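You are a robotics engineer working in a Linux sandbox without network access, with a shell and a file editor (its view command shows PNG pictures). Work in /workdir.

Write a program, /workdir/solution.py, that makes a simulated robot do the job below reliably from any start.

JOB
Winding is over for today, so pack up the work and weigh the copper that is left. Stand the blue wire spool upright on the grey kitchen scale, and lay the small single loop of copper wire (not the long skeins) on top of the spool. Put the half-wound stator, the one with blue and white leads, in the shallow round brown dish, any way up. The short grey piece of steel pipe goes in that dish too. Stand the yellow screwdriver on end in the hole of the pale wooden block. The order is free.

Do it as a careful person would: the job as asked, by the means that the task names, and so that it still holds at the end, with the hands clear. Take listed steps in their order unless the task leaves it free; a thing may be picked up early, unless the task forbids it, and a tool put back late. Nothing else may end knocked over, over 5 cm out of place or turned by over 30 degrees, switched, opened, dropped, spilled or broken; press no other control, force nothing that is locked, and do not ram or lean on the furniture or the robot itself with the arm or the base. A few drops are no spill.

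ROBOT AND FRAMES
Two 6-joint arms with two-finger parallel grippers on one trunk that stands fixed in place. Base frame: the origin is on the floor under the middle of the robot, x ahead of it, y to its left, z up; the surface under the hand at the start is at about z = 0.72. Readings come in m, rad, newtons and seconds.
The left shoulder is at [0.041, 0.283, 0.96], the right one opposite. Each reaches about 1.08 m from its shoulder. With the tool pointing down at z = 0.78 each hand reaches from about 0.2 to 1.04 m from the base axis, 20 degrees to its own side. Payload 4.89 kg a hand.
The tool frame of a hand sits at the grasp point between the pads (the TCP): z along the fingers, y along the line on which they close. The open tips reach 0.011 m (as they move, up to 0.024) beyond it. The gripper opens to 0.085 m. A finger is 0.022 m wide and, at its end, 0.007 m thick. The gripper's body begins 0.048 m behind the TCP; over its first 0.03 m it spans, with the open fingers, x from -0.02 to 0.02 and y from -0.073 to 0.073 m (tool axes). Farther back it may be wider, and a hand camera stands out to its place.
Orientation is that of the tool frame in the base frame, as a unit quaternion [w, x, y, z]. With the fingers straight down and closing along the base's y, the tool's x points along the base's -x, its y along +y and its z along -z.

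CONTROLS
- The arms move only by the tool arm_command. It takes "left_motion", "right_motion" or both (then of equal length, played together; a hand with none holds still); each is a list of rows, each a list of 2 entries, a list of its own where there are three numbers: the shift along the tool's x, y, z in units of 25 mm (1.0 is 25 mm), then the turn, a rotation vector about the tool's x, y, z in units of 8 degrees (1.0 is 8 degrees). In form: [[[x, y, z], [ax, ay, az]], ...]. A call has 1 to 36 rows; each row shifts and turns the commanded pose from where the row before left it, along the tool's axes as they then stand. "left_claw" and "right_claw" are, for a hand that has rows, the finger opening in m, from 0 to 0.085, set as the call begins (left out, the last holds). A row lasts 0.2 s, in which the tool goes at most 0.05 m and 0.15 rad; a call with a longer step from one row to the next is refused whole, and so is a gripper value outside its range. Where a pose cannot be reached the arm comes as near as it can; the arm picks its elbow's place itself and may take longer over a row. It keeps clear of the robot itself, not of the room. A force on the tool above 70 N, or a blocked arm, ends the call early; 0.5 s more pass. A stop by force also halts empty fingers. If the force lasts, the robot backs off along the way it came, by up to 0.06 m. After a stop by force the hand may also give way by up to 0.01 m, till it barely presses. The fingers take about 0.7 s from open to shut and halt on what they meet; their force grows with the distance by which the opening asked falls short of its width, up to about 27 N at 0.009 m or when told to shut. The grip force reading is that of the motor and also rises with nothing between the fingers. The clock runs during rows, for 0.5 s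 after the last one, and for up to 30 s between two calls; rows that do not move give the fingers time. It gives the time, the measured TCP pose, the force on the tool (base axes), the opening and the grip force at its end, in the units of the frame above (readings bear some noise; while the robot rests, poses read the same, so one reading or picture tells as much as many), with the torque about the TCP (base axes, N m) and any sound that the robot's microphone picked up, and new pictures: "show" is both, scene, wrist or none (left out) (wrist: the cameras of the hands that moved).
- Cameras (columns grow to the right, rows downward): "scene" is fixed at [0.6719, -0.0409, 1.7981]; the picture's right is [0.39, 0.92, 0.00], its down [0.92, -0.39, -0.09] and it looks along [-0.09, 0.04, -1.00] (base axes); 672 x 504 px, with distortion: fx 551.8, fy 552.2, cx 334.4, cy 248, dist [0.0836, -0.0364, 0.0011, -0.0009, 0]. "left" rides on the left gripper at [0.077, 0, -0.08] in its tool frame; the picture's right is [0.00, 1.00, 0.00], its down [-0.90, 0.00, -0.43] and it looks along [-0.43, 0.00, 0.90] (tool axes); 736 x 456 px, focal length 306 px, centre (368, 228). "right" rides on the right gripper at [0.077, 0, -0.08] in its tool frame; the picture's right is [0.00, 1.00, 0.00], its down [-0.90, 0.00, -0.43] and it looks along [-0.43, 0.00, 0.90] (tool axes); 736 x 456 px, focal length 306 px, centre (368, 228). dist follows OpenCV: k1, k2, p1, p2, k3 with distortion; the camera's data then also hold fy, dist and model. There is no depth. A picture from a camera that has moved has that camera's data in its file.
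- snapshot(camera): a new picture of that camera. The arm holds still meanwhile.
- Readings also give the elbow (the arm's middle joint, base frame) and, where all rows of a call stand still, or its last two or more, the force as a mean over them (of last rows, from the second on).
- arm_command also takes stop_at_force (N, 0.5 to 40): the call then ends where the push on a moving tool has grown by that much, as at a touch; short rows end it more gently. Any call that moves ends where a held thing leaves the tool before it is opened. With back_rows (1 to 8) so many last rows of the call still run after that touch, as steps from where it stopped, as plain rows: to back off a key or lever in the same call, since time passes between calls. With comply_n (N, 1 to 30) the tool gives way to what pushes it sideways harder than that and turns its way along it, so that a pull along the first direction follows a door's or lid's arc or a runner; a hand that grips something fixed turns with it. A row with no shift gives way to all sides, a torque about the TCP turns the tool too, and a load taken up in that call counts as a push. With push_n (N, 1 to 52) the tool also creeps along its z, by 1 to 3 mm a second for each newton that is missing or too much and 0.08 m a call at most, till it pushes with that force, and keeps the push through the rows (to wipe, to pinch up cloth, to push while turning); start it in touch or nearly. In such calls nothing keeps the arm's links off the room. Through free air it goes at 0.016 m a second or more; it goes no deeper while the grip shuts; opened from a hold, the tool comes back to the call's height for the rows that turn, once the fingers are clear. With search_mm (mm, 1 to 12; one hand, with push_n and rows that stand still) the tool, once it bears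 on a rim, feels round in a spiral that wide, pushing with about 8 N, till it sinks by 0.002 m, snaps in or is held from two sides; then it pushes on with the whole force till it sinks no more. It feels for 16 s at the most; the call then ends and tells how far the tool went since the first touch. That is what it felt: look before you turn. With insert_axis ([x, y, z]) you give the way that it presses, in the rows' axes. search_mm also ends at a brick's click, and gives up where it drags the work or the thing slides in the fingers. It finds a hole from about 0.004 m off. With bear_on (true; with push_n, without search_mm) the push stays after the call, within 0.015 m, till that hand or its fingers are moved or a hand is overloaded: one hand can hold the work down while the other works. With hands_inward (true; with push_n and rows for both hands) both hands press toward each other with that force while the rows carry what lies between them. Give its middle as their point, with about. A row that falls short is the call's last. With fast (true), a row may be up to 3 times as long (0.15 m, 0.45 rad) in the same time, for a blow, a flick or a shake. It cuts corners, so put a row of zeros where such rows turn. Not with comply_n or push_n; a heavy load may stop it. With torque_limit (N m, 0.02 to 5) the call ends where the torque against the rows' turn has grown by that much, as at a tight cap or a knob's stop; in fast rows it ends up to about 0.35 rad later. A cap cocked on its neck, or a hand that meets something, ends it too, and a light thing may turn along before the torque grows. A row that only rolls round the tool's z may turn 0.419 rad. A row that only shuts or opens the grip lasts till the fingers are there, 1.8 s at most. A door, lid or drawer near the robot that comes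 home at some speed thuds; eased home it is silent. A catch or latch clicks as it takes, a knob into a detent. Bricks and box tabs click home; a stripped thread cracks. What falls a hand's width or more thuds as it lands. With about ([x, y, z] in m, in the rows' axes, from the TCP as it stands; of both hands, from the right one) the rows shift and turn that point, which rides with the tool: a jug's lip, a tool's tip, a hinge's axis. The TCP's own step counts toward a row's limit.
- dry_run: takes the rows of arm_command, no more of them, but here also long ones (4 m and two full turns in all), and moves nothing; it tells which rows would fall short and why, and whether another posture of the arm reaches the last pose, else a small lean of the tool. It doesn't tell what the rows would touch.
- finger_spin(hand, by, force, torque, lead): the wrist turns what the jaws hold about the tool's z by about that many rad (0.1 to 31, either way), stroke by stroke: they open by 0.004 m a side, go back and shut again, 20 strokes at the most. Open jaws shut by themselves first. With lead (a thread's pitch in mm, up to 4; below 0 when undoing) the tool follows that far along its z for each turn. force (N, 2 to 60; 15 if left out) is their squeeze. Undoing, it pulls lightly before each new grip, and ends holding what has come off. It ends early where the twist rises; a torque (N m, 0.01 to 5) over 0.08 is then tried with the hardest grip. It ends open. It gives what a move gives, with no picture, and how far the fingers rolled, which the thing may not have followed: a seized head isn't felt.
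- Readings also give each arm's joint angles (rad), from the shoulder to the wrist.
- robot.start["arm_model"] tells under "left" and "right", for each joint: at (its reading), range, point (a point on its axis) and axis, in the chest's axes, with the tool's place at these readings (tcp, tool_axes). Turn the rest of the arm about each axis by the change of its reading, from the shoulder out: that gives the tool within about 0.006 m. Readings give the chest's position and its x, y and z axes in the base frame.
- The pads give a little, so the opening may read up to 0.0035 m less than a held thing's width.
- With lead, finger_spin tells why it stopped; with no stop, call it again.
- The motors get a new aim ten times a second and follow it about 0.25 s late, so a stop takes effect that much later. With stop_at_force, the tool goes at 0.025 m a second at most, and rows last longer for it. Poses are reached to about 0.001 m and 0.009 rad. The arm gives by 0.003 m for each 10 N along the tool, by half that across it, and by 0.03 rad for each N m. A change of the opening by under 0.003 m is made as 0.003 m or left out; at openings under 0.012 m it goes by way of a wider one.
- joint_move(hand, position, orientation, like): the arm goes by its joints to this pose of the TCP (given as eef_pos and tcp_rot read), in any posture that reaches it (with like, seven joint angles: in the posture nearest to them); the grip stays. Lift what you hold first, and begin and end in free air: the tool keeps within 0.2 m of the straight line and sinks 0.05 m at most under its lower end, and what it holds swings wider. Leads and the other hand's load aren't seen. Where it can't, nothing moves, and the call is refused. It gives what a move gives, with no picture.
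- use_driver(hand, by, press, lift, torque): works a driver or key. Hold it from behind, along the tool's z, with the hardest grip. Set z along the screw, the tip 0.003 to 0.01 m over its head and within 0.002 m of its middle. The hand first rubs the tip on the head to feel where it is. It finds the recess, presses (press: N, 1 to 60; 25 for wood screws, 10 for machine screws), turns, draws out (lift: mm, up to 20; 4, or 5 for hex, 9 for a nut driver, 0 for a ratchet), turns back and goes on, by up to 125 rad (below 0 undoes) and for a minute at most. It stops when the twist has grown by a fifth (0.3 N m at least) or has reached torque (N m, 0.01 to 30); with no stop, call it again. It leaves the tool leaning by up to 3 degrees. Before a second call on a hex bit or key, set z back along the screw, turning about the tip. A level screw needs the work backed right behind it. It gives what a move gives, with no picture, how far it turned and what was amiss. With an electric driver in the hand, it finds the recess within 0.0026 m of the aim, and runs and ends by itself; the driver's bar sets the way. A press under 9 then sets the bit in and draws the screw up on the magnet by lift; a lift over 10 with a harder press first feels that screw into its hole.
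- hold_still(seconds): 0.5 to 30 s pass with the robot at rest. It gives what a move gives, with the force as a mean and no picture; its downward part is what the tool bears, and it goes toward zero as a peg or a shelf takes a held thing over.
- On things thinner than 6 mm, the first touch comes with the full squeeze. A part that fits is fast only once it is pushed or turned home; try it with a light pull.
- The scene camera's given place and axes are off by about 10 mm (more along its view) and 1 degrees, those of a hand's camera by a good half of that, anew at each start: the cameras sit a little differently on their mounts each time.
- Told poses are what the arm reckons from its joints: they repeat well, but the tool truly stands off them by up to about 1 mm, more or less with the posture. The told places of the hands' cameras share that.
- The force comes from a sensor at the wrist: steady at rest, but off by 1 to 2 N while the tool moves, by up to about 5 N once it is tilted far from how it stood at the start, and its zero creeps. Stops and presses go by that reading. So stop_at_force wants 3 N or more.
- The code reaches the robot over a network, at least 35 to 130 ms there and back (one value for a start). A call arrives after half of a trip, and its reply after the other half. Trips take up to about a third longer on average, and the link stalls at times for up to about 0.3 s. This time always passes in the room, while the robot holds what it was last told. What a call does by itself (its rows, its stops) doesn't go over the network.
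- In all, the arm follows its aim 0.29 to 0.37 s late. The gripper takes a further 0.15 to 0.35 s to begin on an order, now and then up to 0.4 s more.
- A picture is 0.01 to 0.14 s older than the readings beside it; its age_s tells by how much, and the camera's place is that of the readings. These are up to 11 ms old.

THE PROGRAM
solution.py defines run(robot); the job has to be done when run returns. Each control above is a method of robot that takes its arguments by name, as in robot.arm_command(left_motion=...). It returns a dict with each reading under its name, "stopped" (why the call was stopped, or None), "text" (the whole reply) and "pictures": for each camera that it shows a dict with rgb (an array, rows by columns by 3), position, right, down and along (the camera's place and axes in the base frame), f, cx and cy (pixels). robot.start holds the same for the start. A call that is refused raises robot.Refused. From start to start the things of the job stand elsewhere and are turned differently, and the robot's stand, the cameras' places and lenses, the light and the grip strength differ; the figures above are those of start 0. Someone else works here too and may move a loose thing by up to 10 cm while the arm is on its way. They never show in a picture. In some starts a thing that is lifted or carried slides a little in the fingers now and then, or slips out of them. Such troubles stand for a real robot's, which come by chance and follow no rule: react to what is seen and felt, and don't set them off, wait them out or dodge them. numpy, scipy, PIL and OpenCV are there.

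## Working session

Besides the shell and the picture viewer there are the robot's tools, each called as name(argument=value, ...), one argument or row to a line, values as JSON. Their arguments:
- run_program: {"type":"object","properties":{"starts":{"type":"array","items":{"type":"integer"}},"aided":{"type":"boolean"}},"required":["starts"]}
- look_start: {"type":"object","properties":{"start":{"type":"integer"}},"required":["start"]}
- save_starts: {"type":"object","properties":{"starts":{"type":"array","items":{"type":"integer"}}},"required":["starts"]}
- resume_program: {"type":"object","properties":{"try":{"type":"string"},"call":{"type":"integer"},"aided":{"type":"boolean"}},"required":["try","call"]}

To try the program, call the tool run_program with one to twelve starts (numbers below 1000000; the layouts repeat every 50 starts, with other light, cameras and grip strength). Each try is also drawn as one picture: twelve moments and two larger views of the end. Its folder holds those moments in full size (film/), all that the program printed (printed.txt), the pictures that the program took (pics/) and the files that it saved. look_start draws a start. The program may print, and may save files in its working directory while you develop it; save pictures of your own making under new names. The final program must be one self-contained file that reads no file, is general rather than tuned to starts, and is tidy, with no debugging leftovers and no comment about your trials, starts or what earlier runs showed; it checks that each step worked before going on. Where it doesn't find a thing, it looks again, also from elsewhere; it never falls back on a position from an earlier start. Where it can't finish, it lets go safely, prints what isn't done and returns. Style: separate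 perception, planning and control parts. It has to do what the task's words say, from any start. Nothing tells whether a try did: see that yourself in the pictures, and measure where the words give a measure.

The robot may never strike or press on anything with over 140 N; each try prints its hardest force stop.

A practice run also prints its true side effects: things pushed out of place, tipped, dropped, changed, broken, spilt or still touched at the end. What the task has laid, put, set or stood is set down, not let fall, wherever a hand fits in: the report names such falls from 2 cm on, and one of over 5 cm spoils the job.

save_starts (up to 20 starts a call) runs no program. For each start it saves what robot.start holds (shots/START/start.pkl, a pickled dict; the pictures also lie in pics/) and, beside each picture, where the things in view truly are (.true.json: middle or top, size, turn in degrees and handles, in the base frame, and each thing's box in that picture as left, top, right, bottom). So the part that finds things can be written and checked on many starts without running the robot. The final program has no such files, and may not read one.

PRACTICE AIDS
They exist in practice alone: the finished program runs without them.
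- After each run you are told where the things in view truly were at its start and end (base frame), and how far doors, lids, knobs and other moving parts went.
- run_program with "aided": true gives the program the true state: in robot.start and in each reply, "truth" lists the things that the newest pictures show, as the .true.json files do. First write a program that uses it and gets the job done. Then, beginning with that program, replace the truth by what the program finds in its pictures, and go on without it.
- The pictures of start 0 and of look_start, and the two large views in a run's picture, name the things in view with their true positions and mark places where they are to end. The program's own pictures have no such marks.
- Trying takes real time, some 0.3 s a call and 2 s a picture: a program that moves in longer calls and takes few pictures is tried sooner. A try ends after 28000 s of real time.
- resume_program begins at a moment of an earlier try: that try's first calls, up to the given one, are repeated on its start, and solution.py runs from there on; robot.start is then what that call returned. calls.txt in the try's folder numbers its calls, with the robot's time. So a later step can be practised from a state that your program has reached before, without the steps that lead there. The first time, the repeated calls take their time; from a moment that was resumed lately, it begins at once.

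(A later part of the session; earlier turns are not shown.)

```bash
        try:
            if attempt or not check_first:
                transfer.perform()
            if transfer.is_done():
                return True
            print(f"The {transfer.thing} has not ended where it should.")
        except Setback as trouble:
            print(f"Setback with the {transfer.thing}: {trouble}.")
            transfer.back_out()
    return False


def run(robot):
    bench = Bench(robot)
    transfers = [kind(bench) for kind in (PipeIntoDish, StatorIntoDish, SpoolOntoScale, LoopOntoSpool,
                                          ScrewdriverIntoBlock)]
    done = []
    try:
        bench.start()
        for transfer in transfers:
            if accomplish(transfer, check_first=False):
                done.append(transfer)
        for hand in bench.hands:
            bench.park(hand)
    except (Setback, robot.Refused) as trouble:
        print(f"Giving up: {trouble}.")
    missing = [transfer.goal for transfer in transfers if transfer not in done]
    print(f"Not done: {', '.join(missing)}." if missing else "The job is done.")
EOF
cat > dev/z_log.py <<'EOF'


# ---- dev only
import pickle
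LOG, TRUTH = [], {}
NAME={'spool':'blue wire spool','scale':'kitchen scale','dish':'ceiling fan cover','block':'pale winding stand','loop':'small copper coil','pipe':'pipe drift','screwdriver':'taped screwdriver','stator':'half-wound stator'}
TAG=['start']
class Spy:
    def __init__(s, robot): s.r = robot; s.start = robot.start; s.Refused = robot.Refused; s.clock = 0
    def __getattr__(s, k):
        f = getattr(s.r, k)
        def g(**a):
            r = f(**a)
            for t in r.get('truth') or []: TRUTH[t['name']] = t
            s.clock = r.get('clock', s.clock)
            if k == 'snapshot': s.pic = r['pictures'][a['camera']]; s.vis = [t['name'] for t in r.get('truth') or []]
            else: CALLS.append((TAG[0], k, {x: (len(y) if isinstance(y, list) else y) for x, y in a.items()}, {x: y for x, y in r.items() if x not in ('pictures', 'truth')}))
            return r
        return g
CALLS = []
def wrapm(cls, name, after=None, tag=None):
    f = getattr(cls, name) if cls else globals()[name]
    def g(*a, **k):
        old = TAG[0]
        if tag: TAG[0] = tag(*a)
        try:
            r = f(*a, **k)
            if after: after(r, *a)
            return r
        finally: TAG[0] = old
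    if cls: setattr(cls, name, g)
    else: globals()[name] = g
def logview(v, hand, *a):
    pic = dict(hand.robot.pic); pic['rgb'] = cv2.imencode('.png', pic['rgb'])[1]
    LOG.append(dict(tag=TAG[0], side=hand.side, pic=pic, p=hand.pose.point, R=hand.pose.axes, w=hand.width, blockers=v.blockers, truth=dict(TRUTH), seen=hand.robot.vis, clock=hand.robot.clock))
def err(name, s):
    t = TRUTH.get(NAME[name])
    if not t: return ' @%.0f,%.0f' % tuple(middle_of(name, s)[:2] * 1e3)
    e = (middle_of(name, s) - t['centre']) * 1e3
    return '(%.0f,%.0f%s)' % (e[0], e[1], ',%.0f' % e[2] if name in ('stator', 'screwdriver') else '')
say = lambda *a: print(*a, end=' ')
wrapm(Hand, 'view', logview)
wrapm(Bench, 'survey', tag=lambda *a: 'survey')
wrapm(Bench, 'examine', lambda r, b, n, *a: say('%s %.2f%s' % (n, r.score, err(n, r)) if r else n + ' NONE'), lambda b, n, *a: 'ex_' + n)
wrapm(Bench, 'still_there', tag=lambda b, n, *a: 'st_' + n)
wrapm(ScrewdriverIntoBlock, 'watch', tag=lambda *a: 'watch')
wrapm(None, 'match_in_place', lambda r, n, *a: say('in:%.2f' % r))
wrapm(None, 'find_held_screwdriver', lambda r, *a: say('held %.2f%s' % (r.score, err('screwdriver', r))))
wrapm(None, 'find_standing_screwdriver', lambda r, *a: say('stand %.2f %.0f' % (r.score, angle_between(r.axes[:, 2], UP))))
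wrapm(None, 'accomplish', lambda r, t, *a: print('=> %s t%.0f' % (r, t.bench.hands[0].robot.clock)))
wrapm(Hand, 'grip', lambda r, h, *a: say('%s w%.1f' % (h.side[0].upper(), h.width * 1e3)))
wrapm(Transfer, 'set_down', lambda r, t, h, d: say('dz%.0f' % ((h.pose.point - d.point)[2] * 1e3)))
CAL = []
wrapm(None, 'calibrate', lambda r, *a: (CAL.append(r), print('table %.4f' % r[1])))
_run = run
def run(robot):
    try: _run(Spy(robot))
    finally: pickle.dump(dict(views=LOG, calls=CALLS, cal=CAL), open('log.pkl', 'wb'))
EOF
cat > dev/mk.sh <<'EOF'
#!/bin/sh
cd /workdir; cat src/[a-f]_*.py > solution.py; [ "$1" = final ] || cat dev/z_log.py $2 >> solution.py; python3 -c "exec(open('solution.py').read())" && wc -l solution.py
EOF
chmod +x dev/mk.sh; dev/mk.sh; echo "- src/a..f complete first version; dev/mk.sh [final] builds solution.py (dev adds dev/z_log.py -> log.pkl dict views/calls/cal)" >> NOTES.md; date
```

```text
1372 solution.py
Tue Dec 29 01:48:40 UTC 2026
```

run_program(
  starts=[0],
  aided=true,
)

```text
start 0: the program ran to its end; ended at 1728 s after 775 calls; force stops 0; side effects: none; picture: runs/021_start0/film.png
truly, at the start (base frame, m): pipe drift middle [0.842, -0.119, 0.729], turned -9.0 degrees; ceiling fan cover middle [0.297, -0.033, 0.74], turned 2.0 degrees; blue wire spool middle [0.891, 0.254, 0.766], turned -86.0 degrees; kitchen scale pan top [0.43, 0.218, 0.738], turned 0.0 degrees; small copper coil middle [0.714, 0.066, 0.723]; half-wound stator middle [0.82, 0.032, 0.778], turned -91.0 degrees; taped screwdriver middle [0.706, -0.068, 0.729], turned 21.0 degrees; pale winding stand bore top [0.45, -0.23, 0.744], turned -90.0 degrees; pale winding stand middle [0.45, -0.23, 0.742], turned -90.0 degrees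; kitchen scale tare button middle [0.485, 0.114, 0.739], slid to -0.0 (shut 0.0, open 0.002); pliers handle middle [0.756, -0.121, 0.73], turned to -0.0 degrees (shut 0.0, open 32.0); pliers middle [0.775, -0.136, 0.73], turned 38.0 degrees; kitchen scale middle [0.43, 0.2, 0.729], turned 0.0 degrees; thin copper skein middle [0.835, -0.224, 0.728]; thick copper skein middle [0.834, -0.206, 0.724]; thick copper skein middle [0.852, -0.231, 0.725]
truly, at the end (base frame, m): pipe drift middle [0.351, -0.032, 0.732], turned 2.0 degrees; ceiling fan cover middle [0.297, -0.033, 0.74], turned 2.0 degrees; blue wire spool middle [0.43, 0.22, 0.782], turned -86.0 degrees; small copper coil middle [0.686, 0.073, 0.723]; half-wound stator middle [0.287, -0.03, 0.784], turned -92.0 degrees; taped screwdriver middle [0.697, -0.124, 0.729], turned 55.0 degrees; pale winding stand bore top [0.45, -0.23, 0.744], turned -90.0 degrees; pale winding stand middle [0.45, -0.23, 0.742], turned -90.0 degrees; kitchen scale middle [0.43, 0.2, 0.729], turned 0.0 degrees; long screwdriver middle [0.77, -0.675, 0.73], turned -90.0 degrees
truly, parts that move: kitchen scale tare button slides from 0 (shut) to 2 (open) mm: -0 at the start, -0 to -0 on the way, -0 at the end; pliers handle turns from 0 (shut) to 32 (open) degrees: -0 at the start, -0 to 0.1 on the way, 0 at the end; stator bearing turns from 0 (shut) to 360 (open) degrees: 0 at the start, 0 to 0 on the way, -0 at the end; tool drawer slides from 0 (shut) to 320 (open) mm: 0 at the start, 0 to 0 on the way, 0 at the end; tape drawer slides from 0 (shut) to 320 (open) mm: 0 at the start, 0 to 0 on the way, 0 at the end; vice screw turns from 0 (shut) to 5040 (open) degrees: 0.1 at the start, 0.1 to 0.1 on the way, 0.1 at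 the end; vice tommy bar slides from 0 (shut) to 132 (open) mm: -0 at the start, -0 to -0 on the way, -0 at the end
67(0,2,1) Setback with the stator: a pose was out of reach.
dish 0.73(-0,-0) stator 0.67(-0,1,1) Setback with the stator: a pose was out of reach.
dish 0.73(-0,-0) stator 0.68(0,1,1) Setback with the stator: a pose was out of reach.
dish 0.73(-0,-0) stator 0.68(-0,1,0) Setback with the stator: a pose was out of reach.
dish 0.73(-0,-0) stator 0.67(0,1,1) in:0.56 L w12.9 in:0.63 dz0 stator 0.60(-1,1,2) => True t401
scale 0.77(-1,1) spool 0.75(-1,1) in:0.73 L w53.2 in:0.59 dz-1 spool 0.70(-1,1) => True t530
spool 0.72(-1,1) loop 0.67(1,0) in:0.70 L w40.9 in:0.66 dz-3 loop NONE Looking over the bench for the loop.
loop 0.66(0,0) The loop has not ended where it should.
spool 0.71(-1,1) loop 0.66(0,0) in:0.69 L w40.9 in:0.66 dz-3 loop NONE Looking over the bench for the loop.
loop 0.65(0,-1) The loop has not ended where it should.
spool 0.71(-0,1) loop 0.66(0,-1) in:0.67 L w40.9 in:0.67 dz-3 loop NONE Looking over the bench for the loop.
loop 0.65(1,-1) The loop has not ended where it should.
spool 0.71(-1,1) loop 0.66(1,0) in:0.69 L w40.9 in:0.66 dz-3 loop NONE Looking over the bench for the loop.
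loop 0.66(0,-1) The loop has not ended where it should.
spool 0.72(-0,1) loop 0.67(0,-1) in:0.68 L w40.9 in:0.66 dz-3 loop NONE Looking over the bench for the loop.
loop 0.66(0,-1) The loop has not ended where it should.
spool 0.71(-0,1) loop 0.66(0,-1) in:0.71 L w40.9 in:0.67 dz-3 loop NONE Looking over the bench for the loop.
loop 0.66(1,-1) The loop has not ended where it should.
=> False t1400
block 0.76(-0,-0) screwdriver 0.84(-3,-1,0) in:0.78 R w22.0 held 0.26(1,-0,4) held 0.26(0,0,1) held 0.24(2,0,4) held 0.23(1,0,5) Setback with the screwdriver: its tip could not be aimed at the bore.
While putting the screwdriver back, a pose was out of reach.
block 0.76(-0,-0) screwdriver 0.84(-1,-2,-0) screwdriver 0.84(-2,-2,0) in:0.76 Setback with the screwdriver: the fingers met something above it.
block 0.76(-0,-0) screwdriver 0.83(-1,-1,-0) in:0.79 Setback with the screwdriver: the fingers met something above it.
block 0.76(-0,-0) screwdriver 0.83(-1,-1,0) in:0.76 Setback with the screwdriver: the fingers met something above it.
block 0.76(-0,-0) screwdriver 0.83(-1,-1,-0) screwdriver 0.84(-1,-2,-0) in:0.76 Setback with the screwdriver: the fingers met something above it.
block 0.76(-0,-0) screwdriver 0.83(-1,-1,0) in:0.79 Setback with the screwdriver: the fingers met something above it.
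=> False t1724
Not done: the wire loop on the spool, the screwdriver in the block.
```

```bash
cd /workdir; ls; wc -l src/*.py dev/z_log.py; cat dev/mk.sh
```

```text
dev
pics
runs
shots
solution.py
src
start0
  121 src/a_geometry.py
  110 src/b_views.py
  221 src/c_flat.py
  196 src/d_solid.py
  133 src/e_control.py
  533 src/f_plan.py
   58 dev/z_log.py
 1372 total
#!/bin/sh
cd /workdir; cat src/[a-f]_*.py > solution.py; [ "$1" = final ] || cat dev/z_log.py $2 >> solution.py; python3 -c "exec(open('solution.py').read())" && wc -l solution.py
```

```bash
cd /workdir; cat src/a_geometry.py src/b_views.py src/c_flat.py
```

```text
"""Pack up the winding work: spool and wire loop onto the scale, stator and pipe
into the dish, screwdriver into the block.

The file has four parts: geometry, perception, control and planning.
All lengths are in metres and all angles in degrees.
"""
import itertools
from dataclasses import dataclass

import cv2
import numpy as np
from scipy.optimize import least_squares
from scipy.spatial.transform import Rotation

# ======================================================================
# Geometry
# ======================================================================

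X, Y, UP = np.eye(3)


def unit(vector):
    vector = np.asarray(vector, float)
    return vector / np.maximum(np.linalg.norm(vector, axis=-1, keepdims=True), 1e-9)


def turn(axis, angle):
    return Rotation.from_rotvec(unit(axis) * np.radians(angle)).as_matrix()


def heading(angle):
    """The level direction at this angle from the base's x."""
    return turn(UP, angle) @ X


def bearing(vector):
    return float(np.degrees(np.arctan2(vector[1], vector[0])))


def wrap(angle, period=360.0):
    return (angle + period / 2) % period - period / 2


def angle_between(a, b):
    return float(np.degrees(np.arccos(np.clip(unit(a) @ unit(b), -1, 1))))


def level_distance(a, b):
    return float(np.hypot(a[0] - b[0], a[1] - b[1]))


def at_height(point, height):
    return np.array([point[0], point[1], height])


def downward(yaw=0.0, lean=0.0):
    """Tool axes with the fingers down, leaning toward the heading `yaw`."""
    return turn(UP, yaw) @ turn(Y, -lean) @ np.diag([-1.0, 1.0, -1.0])


def tool_axes(fingers, closing):
    """Tool axes that close exactly along `closing` and point nearest to `fingers`."""
    y = unit(closing)
    z = unit(fingers - y * (y @ fingers))
    return np.stack([np.cross(y, z), y, z], axis=1)


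def crosswise(axis):
    """Two unit vectors square to each axis and to each other."""
    first = unit(np.cross(axis, [0.6, -0.8, 0.03]))
    return first, np.cross(axis, first)


def cylinder(start, end, radius):
    """Points whose convex hull is a cylinder."""
    first, second = crosswise(unit(np.subtract(end, start)))
    angles = np.linspace(0, 2 * np.pi, 16, endpoint=False)[:, None]
    rim = radius * (np.cos(angles) * first + np.sin(angles) * second)
    return np.vstack([start + rim, end + rim])



def distance_to_way(point, start, end):
    """The level distance of a point from the straight way between two others."""
    way = at_height(end - start, 0)
    return level_distance(point, start + way * np.clip((point - start) @ way / (way @ way + 1e-9), 0, 1))


@dataclass
class Pose:
    """A frame: its origin, and its axes as the columns of a matrix."""
    point: np.ndarray
    axes: np.ndarray

    @property
    def yaw(self):
        return bearing(self.axes[:, 0])

    def place(self, local):
        return self.point + np.asarray(local) @ self.axes.T

    def local(self, points):
        return (points - self.point) @ self.axes

    def shifted(self, shift):
        return Pose(self.point + shift, self.axes)

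    def at_height(self, height):
        return Pose(at_height(self.point, height), self.axes)

    def turned(self, rotation, pivot):
        return Pose(pivot + rotation @ (self.point - pivot), rotation @ self.axes)

    def arc(self, axis, angle, pivot):
        """The poses on the way while this one swings about a pivot."""
        count = int(abs(angle) / 3) + 1
        return [self.turned(turn(axis, angle * (k + 1) / count), pivot) for k in range(count)]

    def turn_to(self, other):
        """The rotation vector, in its own axes, that aligns this frame with the other."""
        return Rotation.from_matrix(self.axes.T @ other.axes).as_rotvec(degrees=True)

# ======================================================================
# Perception
# ======================================================================

CAMERA_IN_TOOL = np.array([0.077, 0.0, -0.08])
NOMINAL_TABLE = 0.72


@dataclass
class Sighting(Pose):
    """Where a thing's own frame is, and how well the thing matched there."""
    score: float


def best_first(sightings):
    return sorted(sightings, key=lambda sighting: -sighting.score)


class View:
    """A picture of a hand camera, with the convex bodies that block its sight."""

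    def __init__(self, side, picture, blockers):
        self.side, self.rgb, self.blockers = side, picture["rgb"], blockers
        self.told_position = np.asarray(picture["position"], float)
        axes = np.stack([picture["right"], picture["down"], picture["along"]], axis=1)
        self.told_axes = Rotation.from_matrix(axes).as_matrix()
        self.focal = picture["f"]
        self.centre = np.array([picture["cx"], picture["cy"]]) - 0.5
        self.mount(np.zeros(6))

    def mount(self, error):
        """Place the camera, given its mount's turn and shift in its own axes."""
        self.axes = self.told_axes @ Rotation.from_rotvec(error[:3]).as_matrix()
        self.position = self.told_position + self.told_axes @ error[3:]

    def project(self, points):
        local = (points - self.position) @ self.axes
        return local[..., :2] / np.maximum(local[..., 2:], 0.005) * self.focal + self.centre

    def on_plane(self, pixels, height):
        flat = (pixels - self.centre) / self.focal
        rays = np.concatenate([flat, np.ones_like(flat[..., :1])], axis=-1) @ self.axes.T
        return self.position + rays * (height - self.position[2]) / rays[..., 2:]

    def clear(self, margin=4):
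        """1 where the picture shows the scene, 0 where a blocker or the border is."""
        mask = np.zeros(self.rgb.shape[:2], np.float32)
        mask[2:-2, 2:-2] = 1
        for body in self.blockers:
            outline = cv2.convexHull(self.project(body).astype(np.int32))
            cv2.fillConvexPoly(mask, outline, 0)
            cv2.polylines(mask, [outline], True, 0, 2 * margin)
        return mask


def sample(image, pixels):
    pixels = np.clip(pixels, -10, 2000).astype(np.float32)
    return cv2.remap(image, pixels[..., 0], pixels[..., 1], cv2.INTER_LINEAR)


def level_grid(centre, half, height, step):
    """Points of a level square; rows run along x and columns along y."""
    offsets = np.arange(-round(half / step), round(half / step) + 1) * step
    return np.stack(np.broadcast_arrays(centre[0] + offsets[:, None], centre[1] + offsets, height), axis=-1)


# ---------------------------------------------------------------- calibration

def surface_marks(view):
    """Pixels and descriptors of the marks that a view shows on the table top."""
    step = 0.0008
    grid = level_grid(view.on_plane(view.centre - [0, 60], NOMINAL_TABLE), 0.26, NOMINAL_TABLE, step)
    pixels = view.project(grid)
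    grey = sample(cv2.cvtColor(view.rgb, cv2.COLOR_RGB2GRAY), pixels)
    mask = cv2.erode((sample(view.clear(25), pixels) > 0.99).astype(np.uint8), np.ones((15, 15), np.uint8))
    marks, descriptors = cv2.SIFT_create(2500, contrastThreshold=0.01).detectAndCompute(grey, mask)
    if len(marks) < 2:
        return None
    places = grid[0, 0] + step * np.array([[mark.pt[1], mark.pt[0], 0] for mark in marks])
    return places, view.project(places), descriptors


def calibrate(views):
    """Each camera's mount error and the height of the table top, from marks seen twice."""
    marked = [(view, marks) for view in views if (marks := surface_marks(view))]
    pairs = []
    for (a, (at_a, in_a, like_a)), (b, (at_b, in_b, like_b)) in itertools.combinations(marked, 2):
        good = [(best.queryIdx, best.trainIdx) for best, second in cv2.BFMatcher().knnMatch(like_a, like_b, k=2)
                if best.distance < 0.7 * second.distance
                and np.linalg.norm(at_a[best.queryIdx] - at_b[best.trainIdx]) < 0.04]
        if len(good) > 5:
            first, second = np.array(good[::len(good) // 150 + 1]).T
            pairs.append((a, in_a[first], b, in_b[second]))
    spread = np.array(([0.01] * 3 + [0.006] * 3) * 2 + [0.002])

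    def misfit(values):
        for view in views:
            view.mount(values[:6] if view.side == "left" else values[6:12])
        height = NOMINAL_TABLE + values[12]
        gaps = [(a.on_plane(in_a, height) - b.on_plane(in_b, height))[:, :2].ravel() / 0.0003
                for a, in_a, b, in_b in pairs]
        return np.concatenate(gaps + [values / spread])

    values = np.zeros(13)
    for tolerance in (10, 3, 1):
        values = least_squares(misfit, values, loss="cauchy", f_scale=tolerance, x_scale=spread, max_nfev=40).x
    misfit(values)
    return {"left": values[:6], "right": values[6:12]}, NOMINAL_TABLE + values[12]


# ---------------------------------------------------------------- picture cues

# Ranges of log(red/green), log(green/blue) and log(brightness).
TINTS = {
    "spool blue": ((-0.8, -0.22), (-0.5, -0.12), (2.5, 6.0)),
    "dish brown": ((0.24, 0.6), (0.03, 0.32), (2.5, 5.2)),
    "pale wood": ((0.14, 0.38), (0.2, 0.6), (4.0, 6.0)),
    "light grey": ((-0.08, 0.1), (-0.12, 0.1), (4.5, 6.0)),
    "steel": ((-0.08, 0.2), (-0.12, 0.2), (3.5, 5.0)),
    "copper": ((0.42, 1.3), (-0.05, 0.6), (2.5, 6.0)),
    "amber": ((0.08, 0.6), (0.75, 4.0), (3.5, 6.0)),
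    "black": ((-0.12, 0.2), (-0.15, 0.25), (0.0, 4.2)),
    "white": ((-0.08, 0.15), (-0.12, 0.15), (5.0, 6.0)),
}
UNSEEN = 0.3


def picture_cues(rgb, names):
    """Maps from 0 to 1 of how well each pixel shows the named cues.

    The cue "edge" is two maps, the cosine and sine of twice the edge's angle,
    so that it reads alike whichever side of an edge is the brighter.
    """
    log = np.log(rgb.astype(np.float32) + 8)
    tones = (log[..., 0] - log[..., 1], log[..., 1] - log[..., 2], log.mean(axis=-1))
    by_row, by_column = (cv2.Sobel(log, cv2.CV_32F, dx, dy, scale=0.125) for dx, dy in ((0, 1), (1, 0)))
    rr, cc, rc = ((a * b).mean(axis=-1) for a, b in ((by_row, by_row), (by_column, by_column), (by_row, by_column)))
    maps = {}
    for name in names:
        if name == "edge":
            maps[name] = np.dstack([rr - cc, 2 * rc]) / (rr + cc + 0.04 ** 2)[..., None]
        elif name == "blue streak":
            blue = np.clip(-tones[1], 0, 0.6)
            wide = cv2.morphologyEx(cv2.morphologyEx(blue, cv2.MORPH_CLOSE, np.ones((3, 3))), cv2.MORPH_OPEN,
                                    np.ones((9, 9)))
            maps[name] = np.clip((blue - wide - 0.15) / 0.2, 0, 1)
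        elif name == "smooth":
            maps[name] = 0.06 ** 2 / (rr + cc + 0.06 ** 2)
        else:
            outside = sum((np.maximum(np.maximum(low - tone, tone - high), 0) / slack) ** 2
                          for tone, (low, high), slack in zip(tones, TINTS[name], (0.06, 0.08, 0.25)))
            maps[name] = np.exp(-outside)
    return maps


def fused_cues(views, grid, step, names):
    """The cues on a level grid, averaged over the views; near and steep views count most."""
    totals, weights = dict.fromkeys(names, 0.0), np.zeros(grid.shape[:2], np.float32)
    for view in views:
        offsets = view.position - grid
        distance = np.linalg.norm(offsets, axis=-1)
        pixels = view.project(grid)
        seen = cv2.erode(sample(view.clear(), pixels), np.ones((3, 3), np.uint8))
        weight = (seen * (np.maximum(offsets[..., 2], 0) / distance) ** 6 / distance ** 2).astype(np.float32)
        blur = max(0.6, 0.45 * step * view.focal / max(view.position[2] - grid[0, 0, 2], 0.05))
        maps = picture_cues(sample(cv2.GaussianBlur(view.rgb, (0, 0), blur), pixels), names)
        for name in names:
            totals[name] = totals[name] + maps[name] * (weight[..., None] if maps[name].ndim == 3 else weight)
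        weights += weight
    unseen = 0.02 / (weights + 0.02)
    share = 1 / (weights + 0.02)
    return {name: total * (share[..., None] if total.ndim == 3 else share) for name, total in totals.items()}, unseen


# ---------------------------------------------------------------- shapes seen from above

@dataclass
class Part:
    """Points of a shape that should show a cue, or lack it. Edges also have their normals' angles."""
    cue: str
    points: np.ndarray
    normals: np.ndarray = None
    weight: float = 1.0
    lacking: bool = False


@dataclass
class Shape:
    """How a thing looks in the level plane that lies `rise` above its support."""
    rise: float
    period: float
    parts: list

    @property
    def radius(self):
        return max(np.linalg.norm(part.points, axis=1).max() for part in self.parts)


def edges(*paths, **options):
    """Edges along paths whose corners are given in millimetres."""
    points, normals = [], []
    for path in paths:
        for start, end in itertools.pairwise(np.asarray(path, float) / 1000):
            count = int(np.ceil(np.linalg.norm(end - start) / 0.001))
            points += [start + (end - start) * (k + 0.5) / count for k in range(count)]
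            normals += [np.radians(bearing(end - start) + 90)] * count
    return Part("edge", np.array(points), np.array(normals), **options)


def area(cue, *paths, **options):
    """The points that lie inside an odd number of these closed paths."""
    reach = int(max(np.abs(path).max() for path in paths)) + 1
    mask = np.zeros((2 * reach + 1,) * 2, np.uint8)
    cv2.fillPoly(mask, [np.round(np.asarray(path)[:, ::-1] + reach).astype(np.int32) for path in paths], 1)
    return Part(cue, (np.argwhere(mask) - reach) / 1000, **options)


def circle(radius, u=0.0, v=0.0):
    angles = np.linspace(0, 2 * np.pi, 49)
    return np.stack([u + radius * np.cos(angles), v + radius * np.sin(angles)], axis=1)


def mirrored(*half):
    """The closed path that is symmetric about the shape's axis."""
    half = np.array(half, float)
    return np.vstack([half, half[::-1] * [1, -1], half[:1]])


def box(start, end, half_width):
    return mirrored((start, half_width), (end, half_width))


def sides(*path):
    return np.array(path, float), np.array(path, float) * [1, -1]


def loop(grown):
    """The egg-shaped middle line of the wire loop, grown outward by some millimetres."""
    path = mirrored((-36, 4), (-31, 14.5), (-23, 20), (-14, 22), (3, 20), (22, 14.5), (32, 8.5), (36, 3))
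    return path + grown * unit(path - np.clip(path, [-14, 0], [24, 0]))


SHAPES = {
    "spool": Shape(0.088, 0, [
        edges(circle(62)), edges(circle(15.3), circle(31)),
        area("spool blue", circle(29), circle(17)), area("spool blue", circle(61), circle(33))]),
    "scale": Shape(0.0165, 360, [
        edges(*sides((-90, 85), (90, 85))), edges(box(-109, -109, 65), box(109, 109, 65)),
        edges(box(-97, -73, 30), circle(9, -85, -56), weight=0.4),
        area("light grey", box(-65, 100, 78)), area("smooth", box(-65, 80, 78))]),
    "dish": Shape(0.0385, 0, [
        edges(circle(101)), edges(circle(88)), area("dish brown", circle(99), circle(89))]),
    "block": Shape(0.0435, 90, [
        edges(box(-55, 55, 55)), edges(circle(10)),
        area("pale wood", box(-52, 52, 52), circle(13)), area("smooth", box(-50, 50, 50), circle(14))]),
    "loop": Shape(0.002, 360, [
        edges(loop(4.5)), edges(loop(-4.5)),
        area("copper", loop(3), loop(-3)), area("copper", loop(-8), lacking=True, weight=0.5)]),
    "pipe": Shape(0.008, 360, [
        edges(((-20, 8.5), (-10, 8.5), (-9, 7.7), (20, 7.7)), weight=0.7),
        edges(((-20, -8.5), (-10, -8.5), (-9, -7.7), (20, -7.7)), weight=0.7),
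        edges(box(21, 21, 6), weight=0.5), edges(box(-20, -20, 6), box(-10, -10, 6), weight=0.5),
        area("steel", box(-18, 18, 5)), edges(*(box(u, u, 4) for u in range(-5, 17, 3)), lacking=True),
        edges(*sides((25, 7.7), (35, 7.7)), *sides((-25, 7.7), (-35, 7.7)), lacking=True, weight=0.5)]),
    "screwdriver": Shape(0.009, 360, [
        edges(*sides((-94, 9.5), (-81, 10), (-80, 10.5), (-51, 10.5), (-50, 9.5), (-13, 8.5), (2, 4), (54, 3.5))),
        edges(box(-97, -97, 5), box(-81, -81, 8), box(-50, -50, 8), weight=0.7),
        area("black", box(-78, -53, 8)), area("amber", box(-94, -84, 7), box(-47, -8, 7)),
        area("amber", box(0, 52, 2), weight=0.4)]),
}


def stamp(points, values, reach, step):
    """A kernel that takes the mean over the points of a map times the values."""
    kernel = np.zeros((2 * reach + 1,) * 2, np.float32)
    cells = points / step + reach
    corner, rest = np.floor(cells).astype(int), cells % 1
    for di, dj in itertools.product((0, 1), repeat=2):
        shares = np.abs(1 - di - rest[:, 0]) * np.abs(1 - dj - rest[:, 1])
        np.add.at(kernel, (corner[:, 0] + di, corner[:, 1] + dj), shares * values / len(points))
    return kernel


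def shape_scores(shape, yaw, maps, unseen, reach, step):
    """The weighted geometric mean of the parts' matches, for every place on the maps."""
    total = 0.0
    for part in shape.parts:
        points = part.points @ turn(UP, yaw)[:2, :2].T

        def mean(image, values=1.0):
            return cv2.matchTemplate(image, stamp(points, values, reach, step), cv2.TM_CCORR)

        if part.cue == "edge":
            twice = 2 * (part.normals + np.radians(yaw))
            match = mean(maps["edge"][..., 0], np.cos(twice)) + mean(maps["edge"][..., 1], np.sin(twice))
        else:
            match = mean(maps[part.cue])
        match = 1 - match if part.lacking else (match + 0.25 * UNSEEN) / (1.25 - mean(unseen))
        total = total + part.weight * np.log(np.clip(match, 0.03, 1))
    return np.exp(total / sum(part.weight for part in shape.parts))


def match_shape(shape, views, centre, half, height, step, yaws, count=1):
    """The best places of a shape in a level square, best first."""
    reach = int(shape.radius / step) + 2
    grid = level_grid(centre, half + reach * step, height, step)
    maps, unseen = fused_cues(views, grid, step, {part.cue for part in shape.parts})
    scores = np.array([shape_scores(shape, yaw, maps, unseen, reach, step) for yaw in yaws])
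    best, places = scores.max(axis=0), grid[reach:-reach, reach:-reach]
    sightings = []
    for _ in range(count):
        cell = np.unravel_index(best.argmax(), best.shape)
        yaw = yaws[scores[:, cell[0], cell[1]].argmax()]
        sightings.append(Sighting(places[cell], turn(UP, yaw), float(best[cell])))
        best = np.where(np.linalg.norm(places - places[cell], axis=-1) < 0.02, 0, best)
    return sightings


def find_shape(shape, views, centre, half, support, count=4):
    """Search coarsely over all turns, then fit the best places finely."""
    height = support + shape.rise
    coarse = float(np.clip(shape.radius / 35, 0.0015, 0.003))
    yaw_step = min(np.degrees(2.5 * coarse / shape.radius), 10)
    yaws = np.arange(0, shape.period, yaw_step) if shape.period else [0]
    sightings = []
    for rough in match_shape(shape, views, centre, half, height, coarse, yaws, count):
        near = rough.yaw + yaw_step * np.linspace(-1, 1, 9) if shape.period else [0]
        sightings += match_shape(shape, views, rough.point, 3 * coarse, height, coarse / 2, near)
    return best_first(sightings)
```

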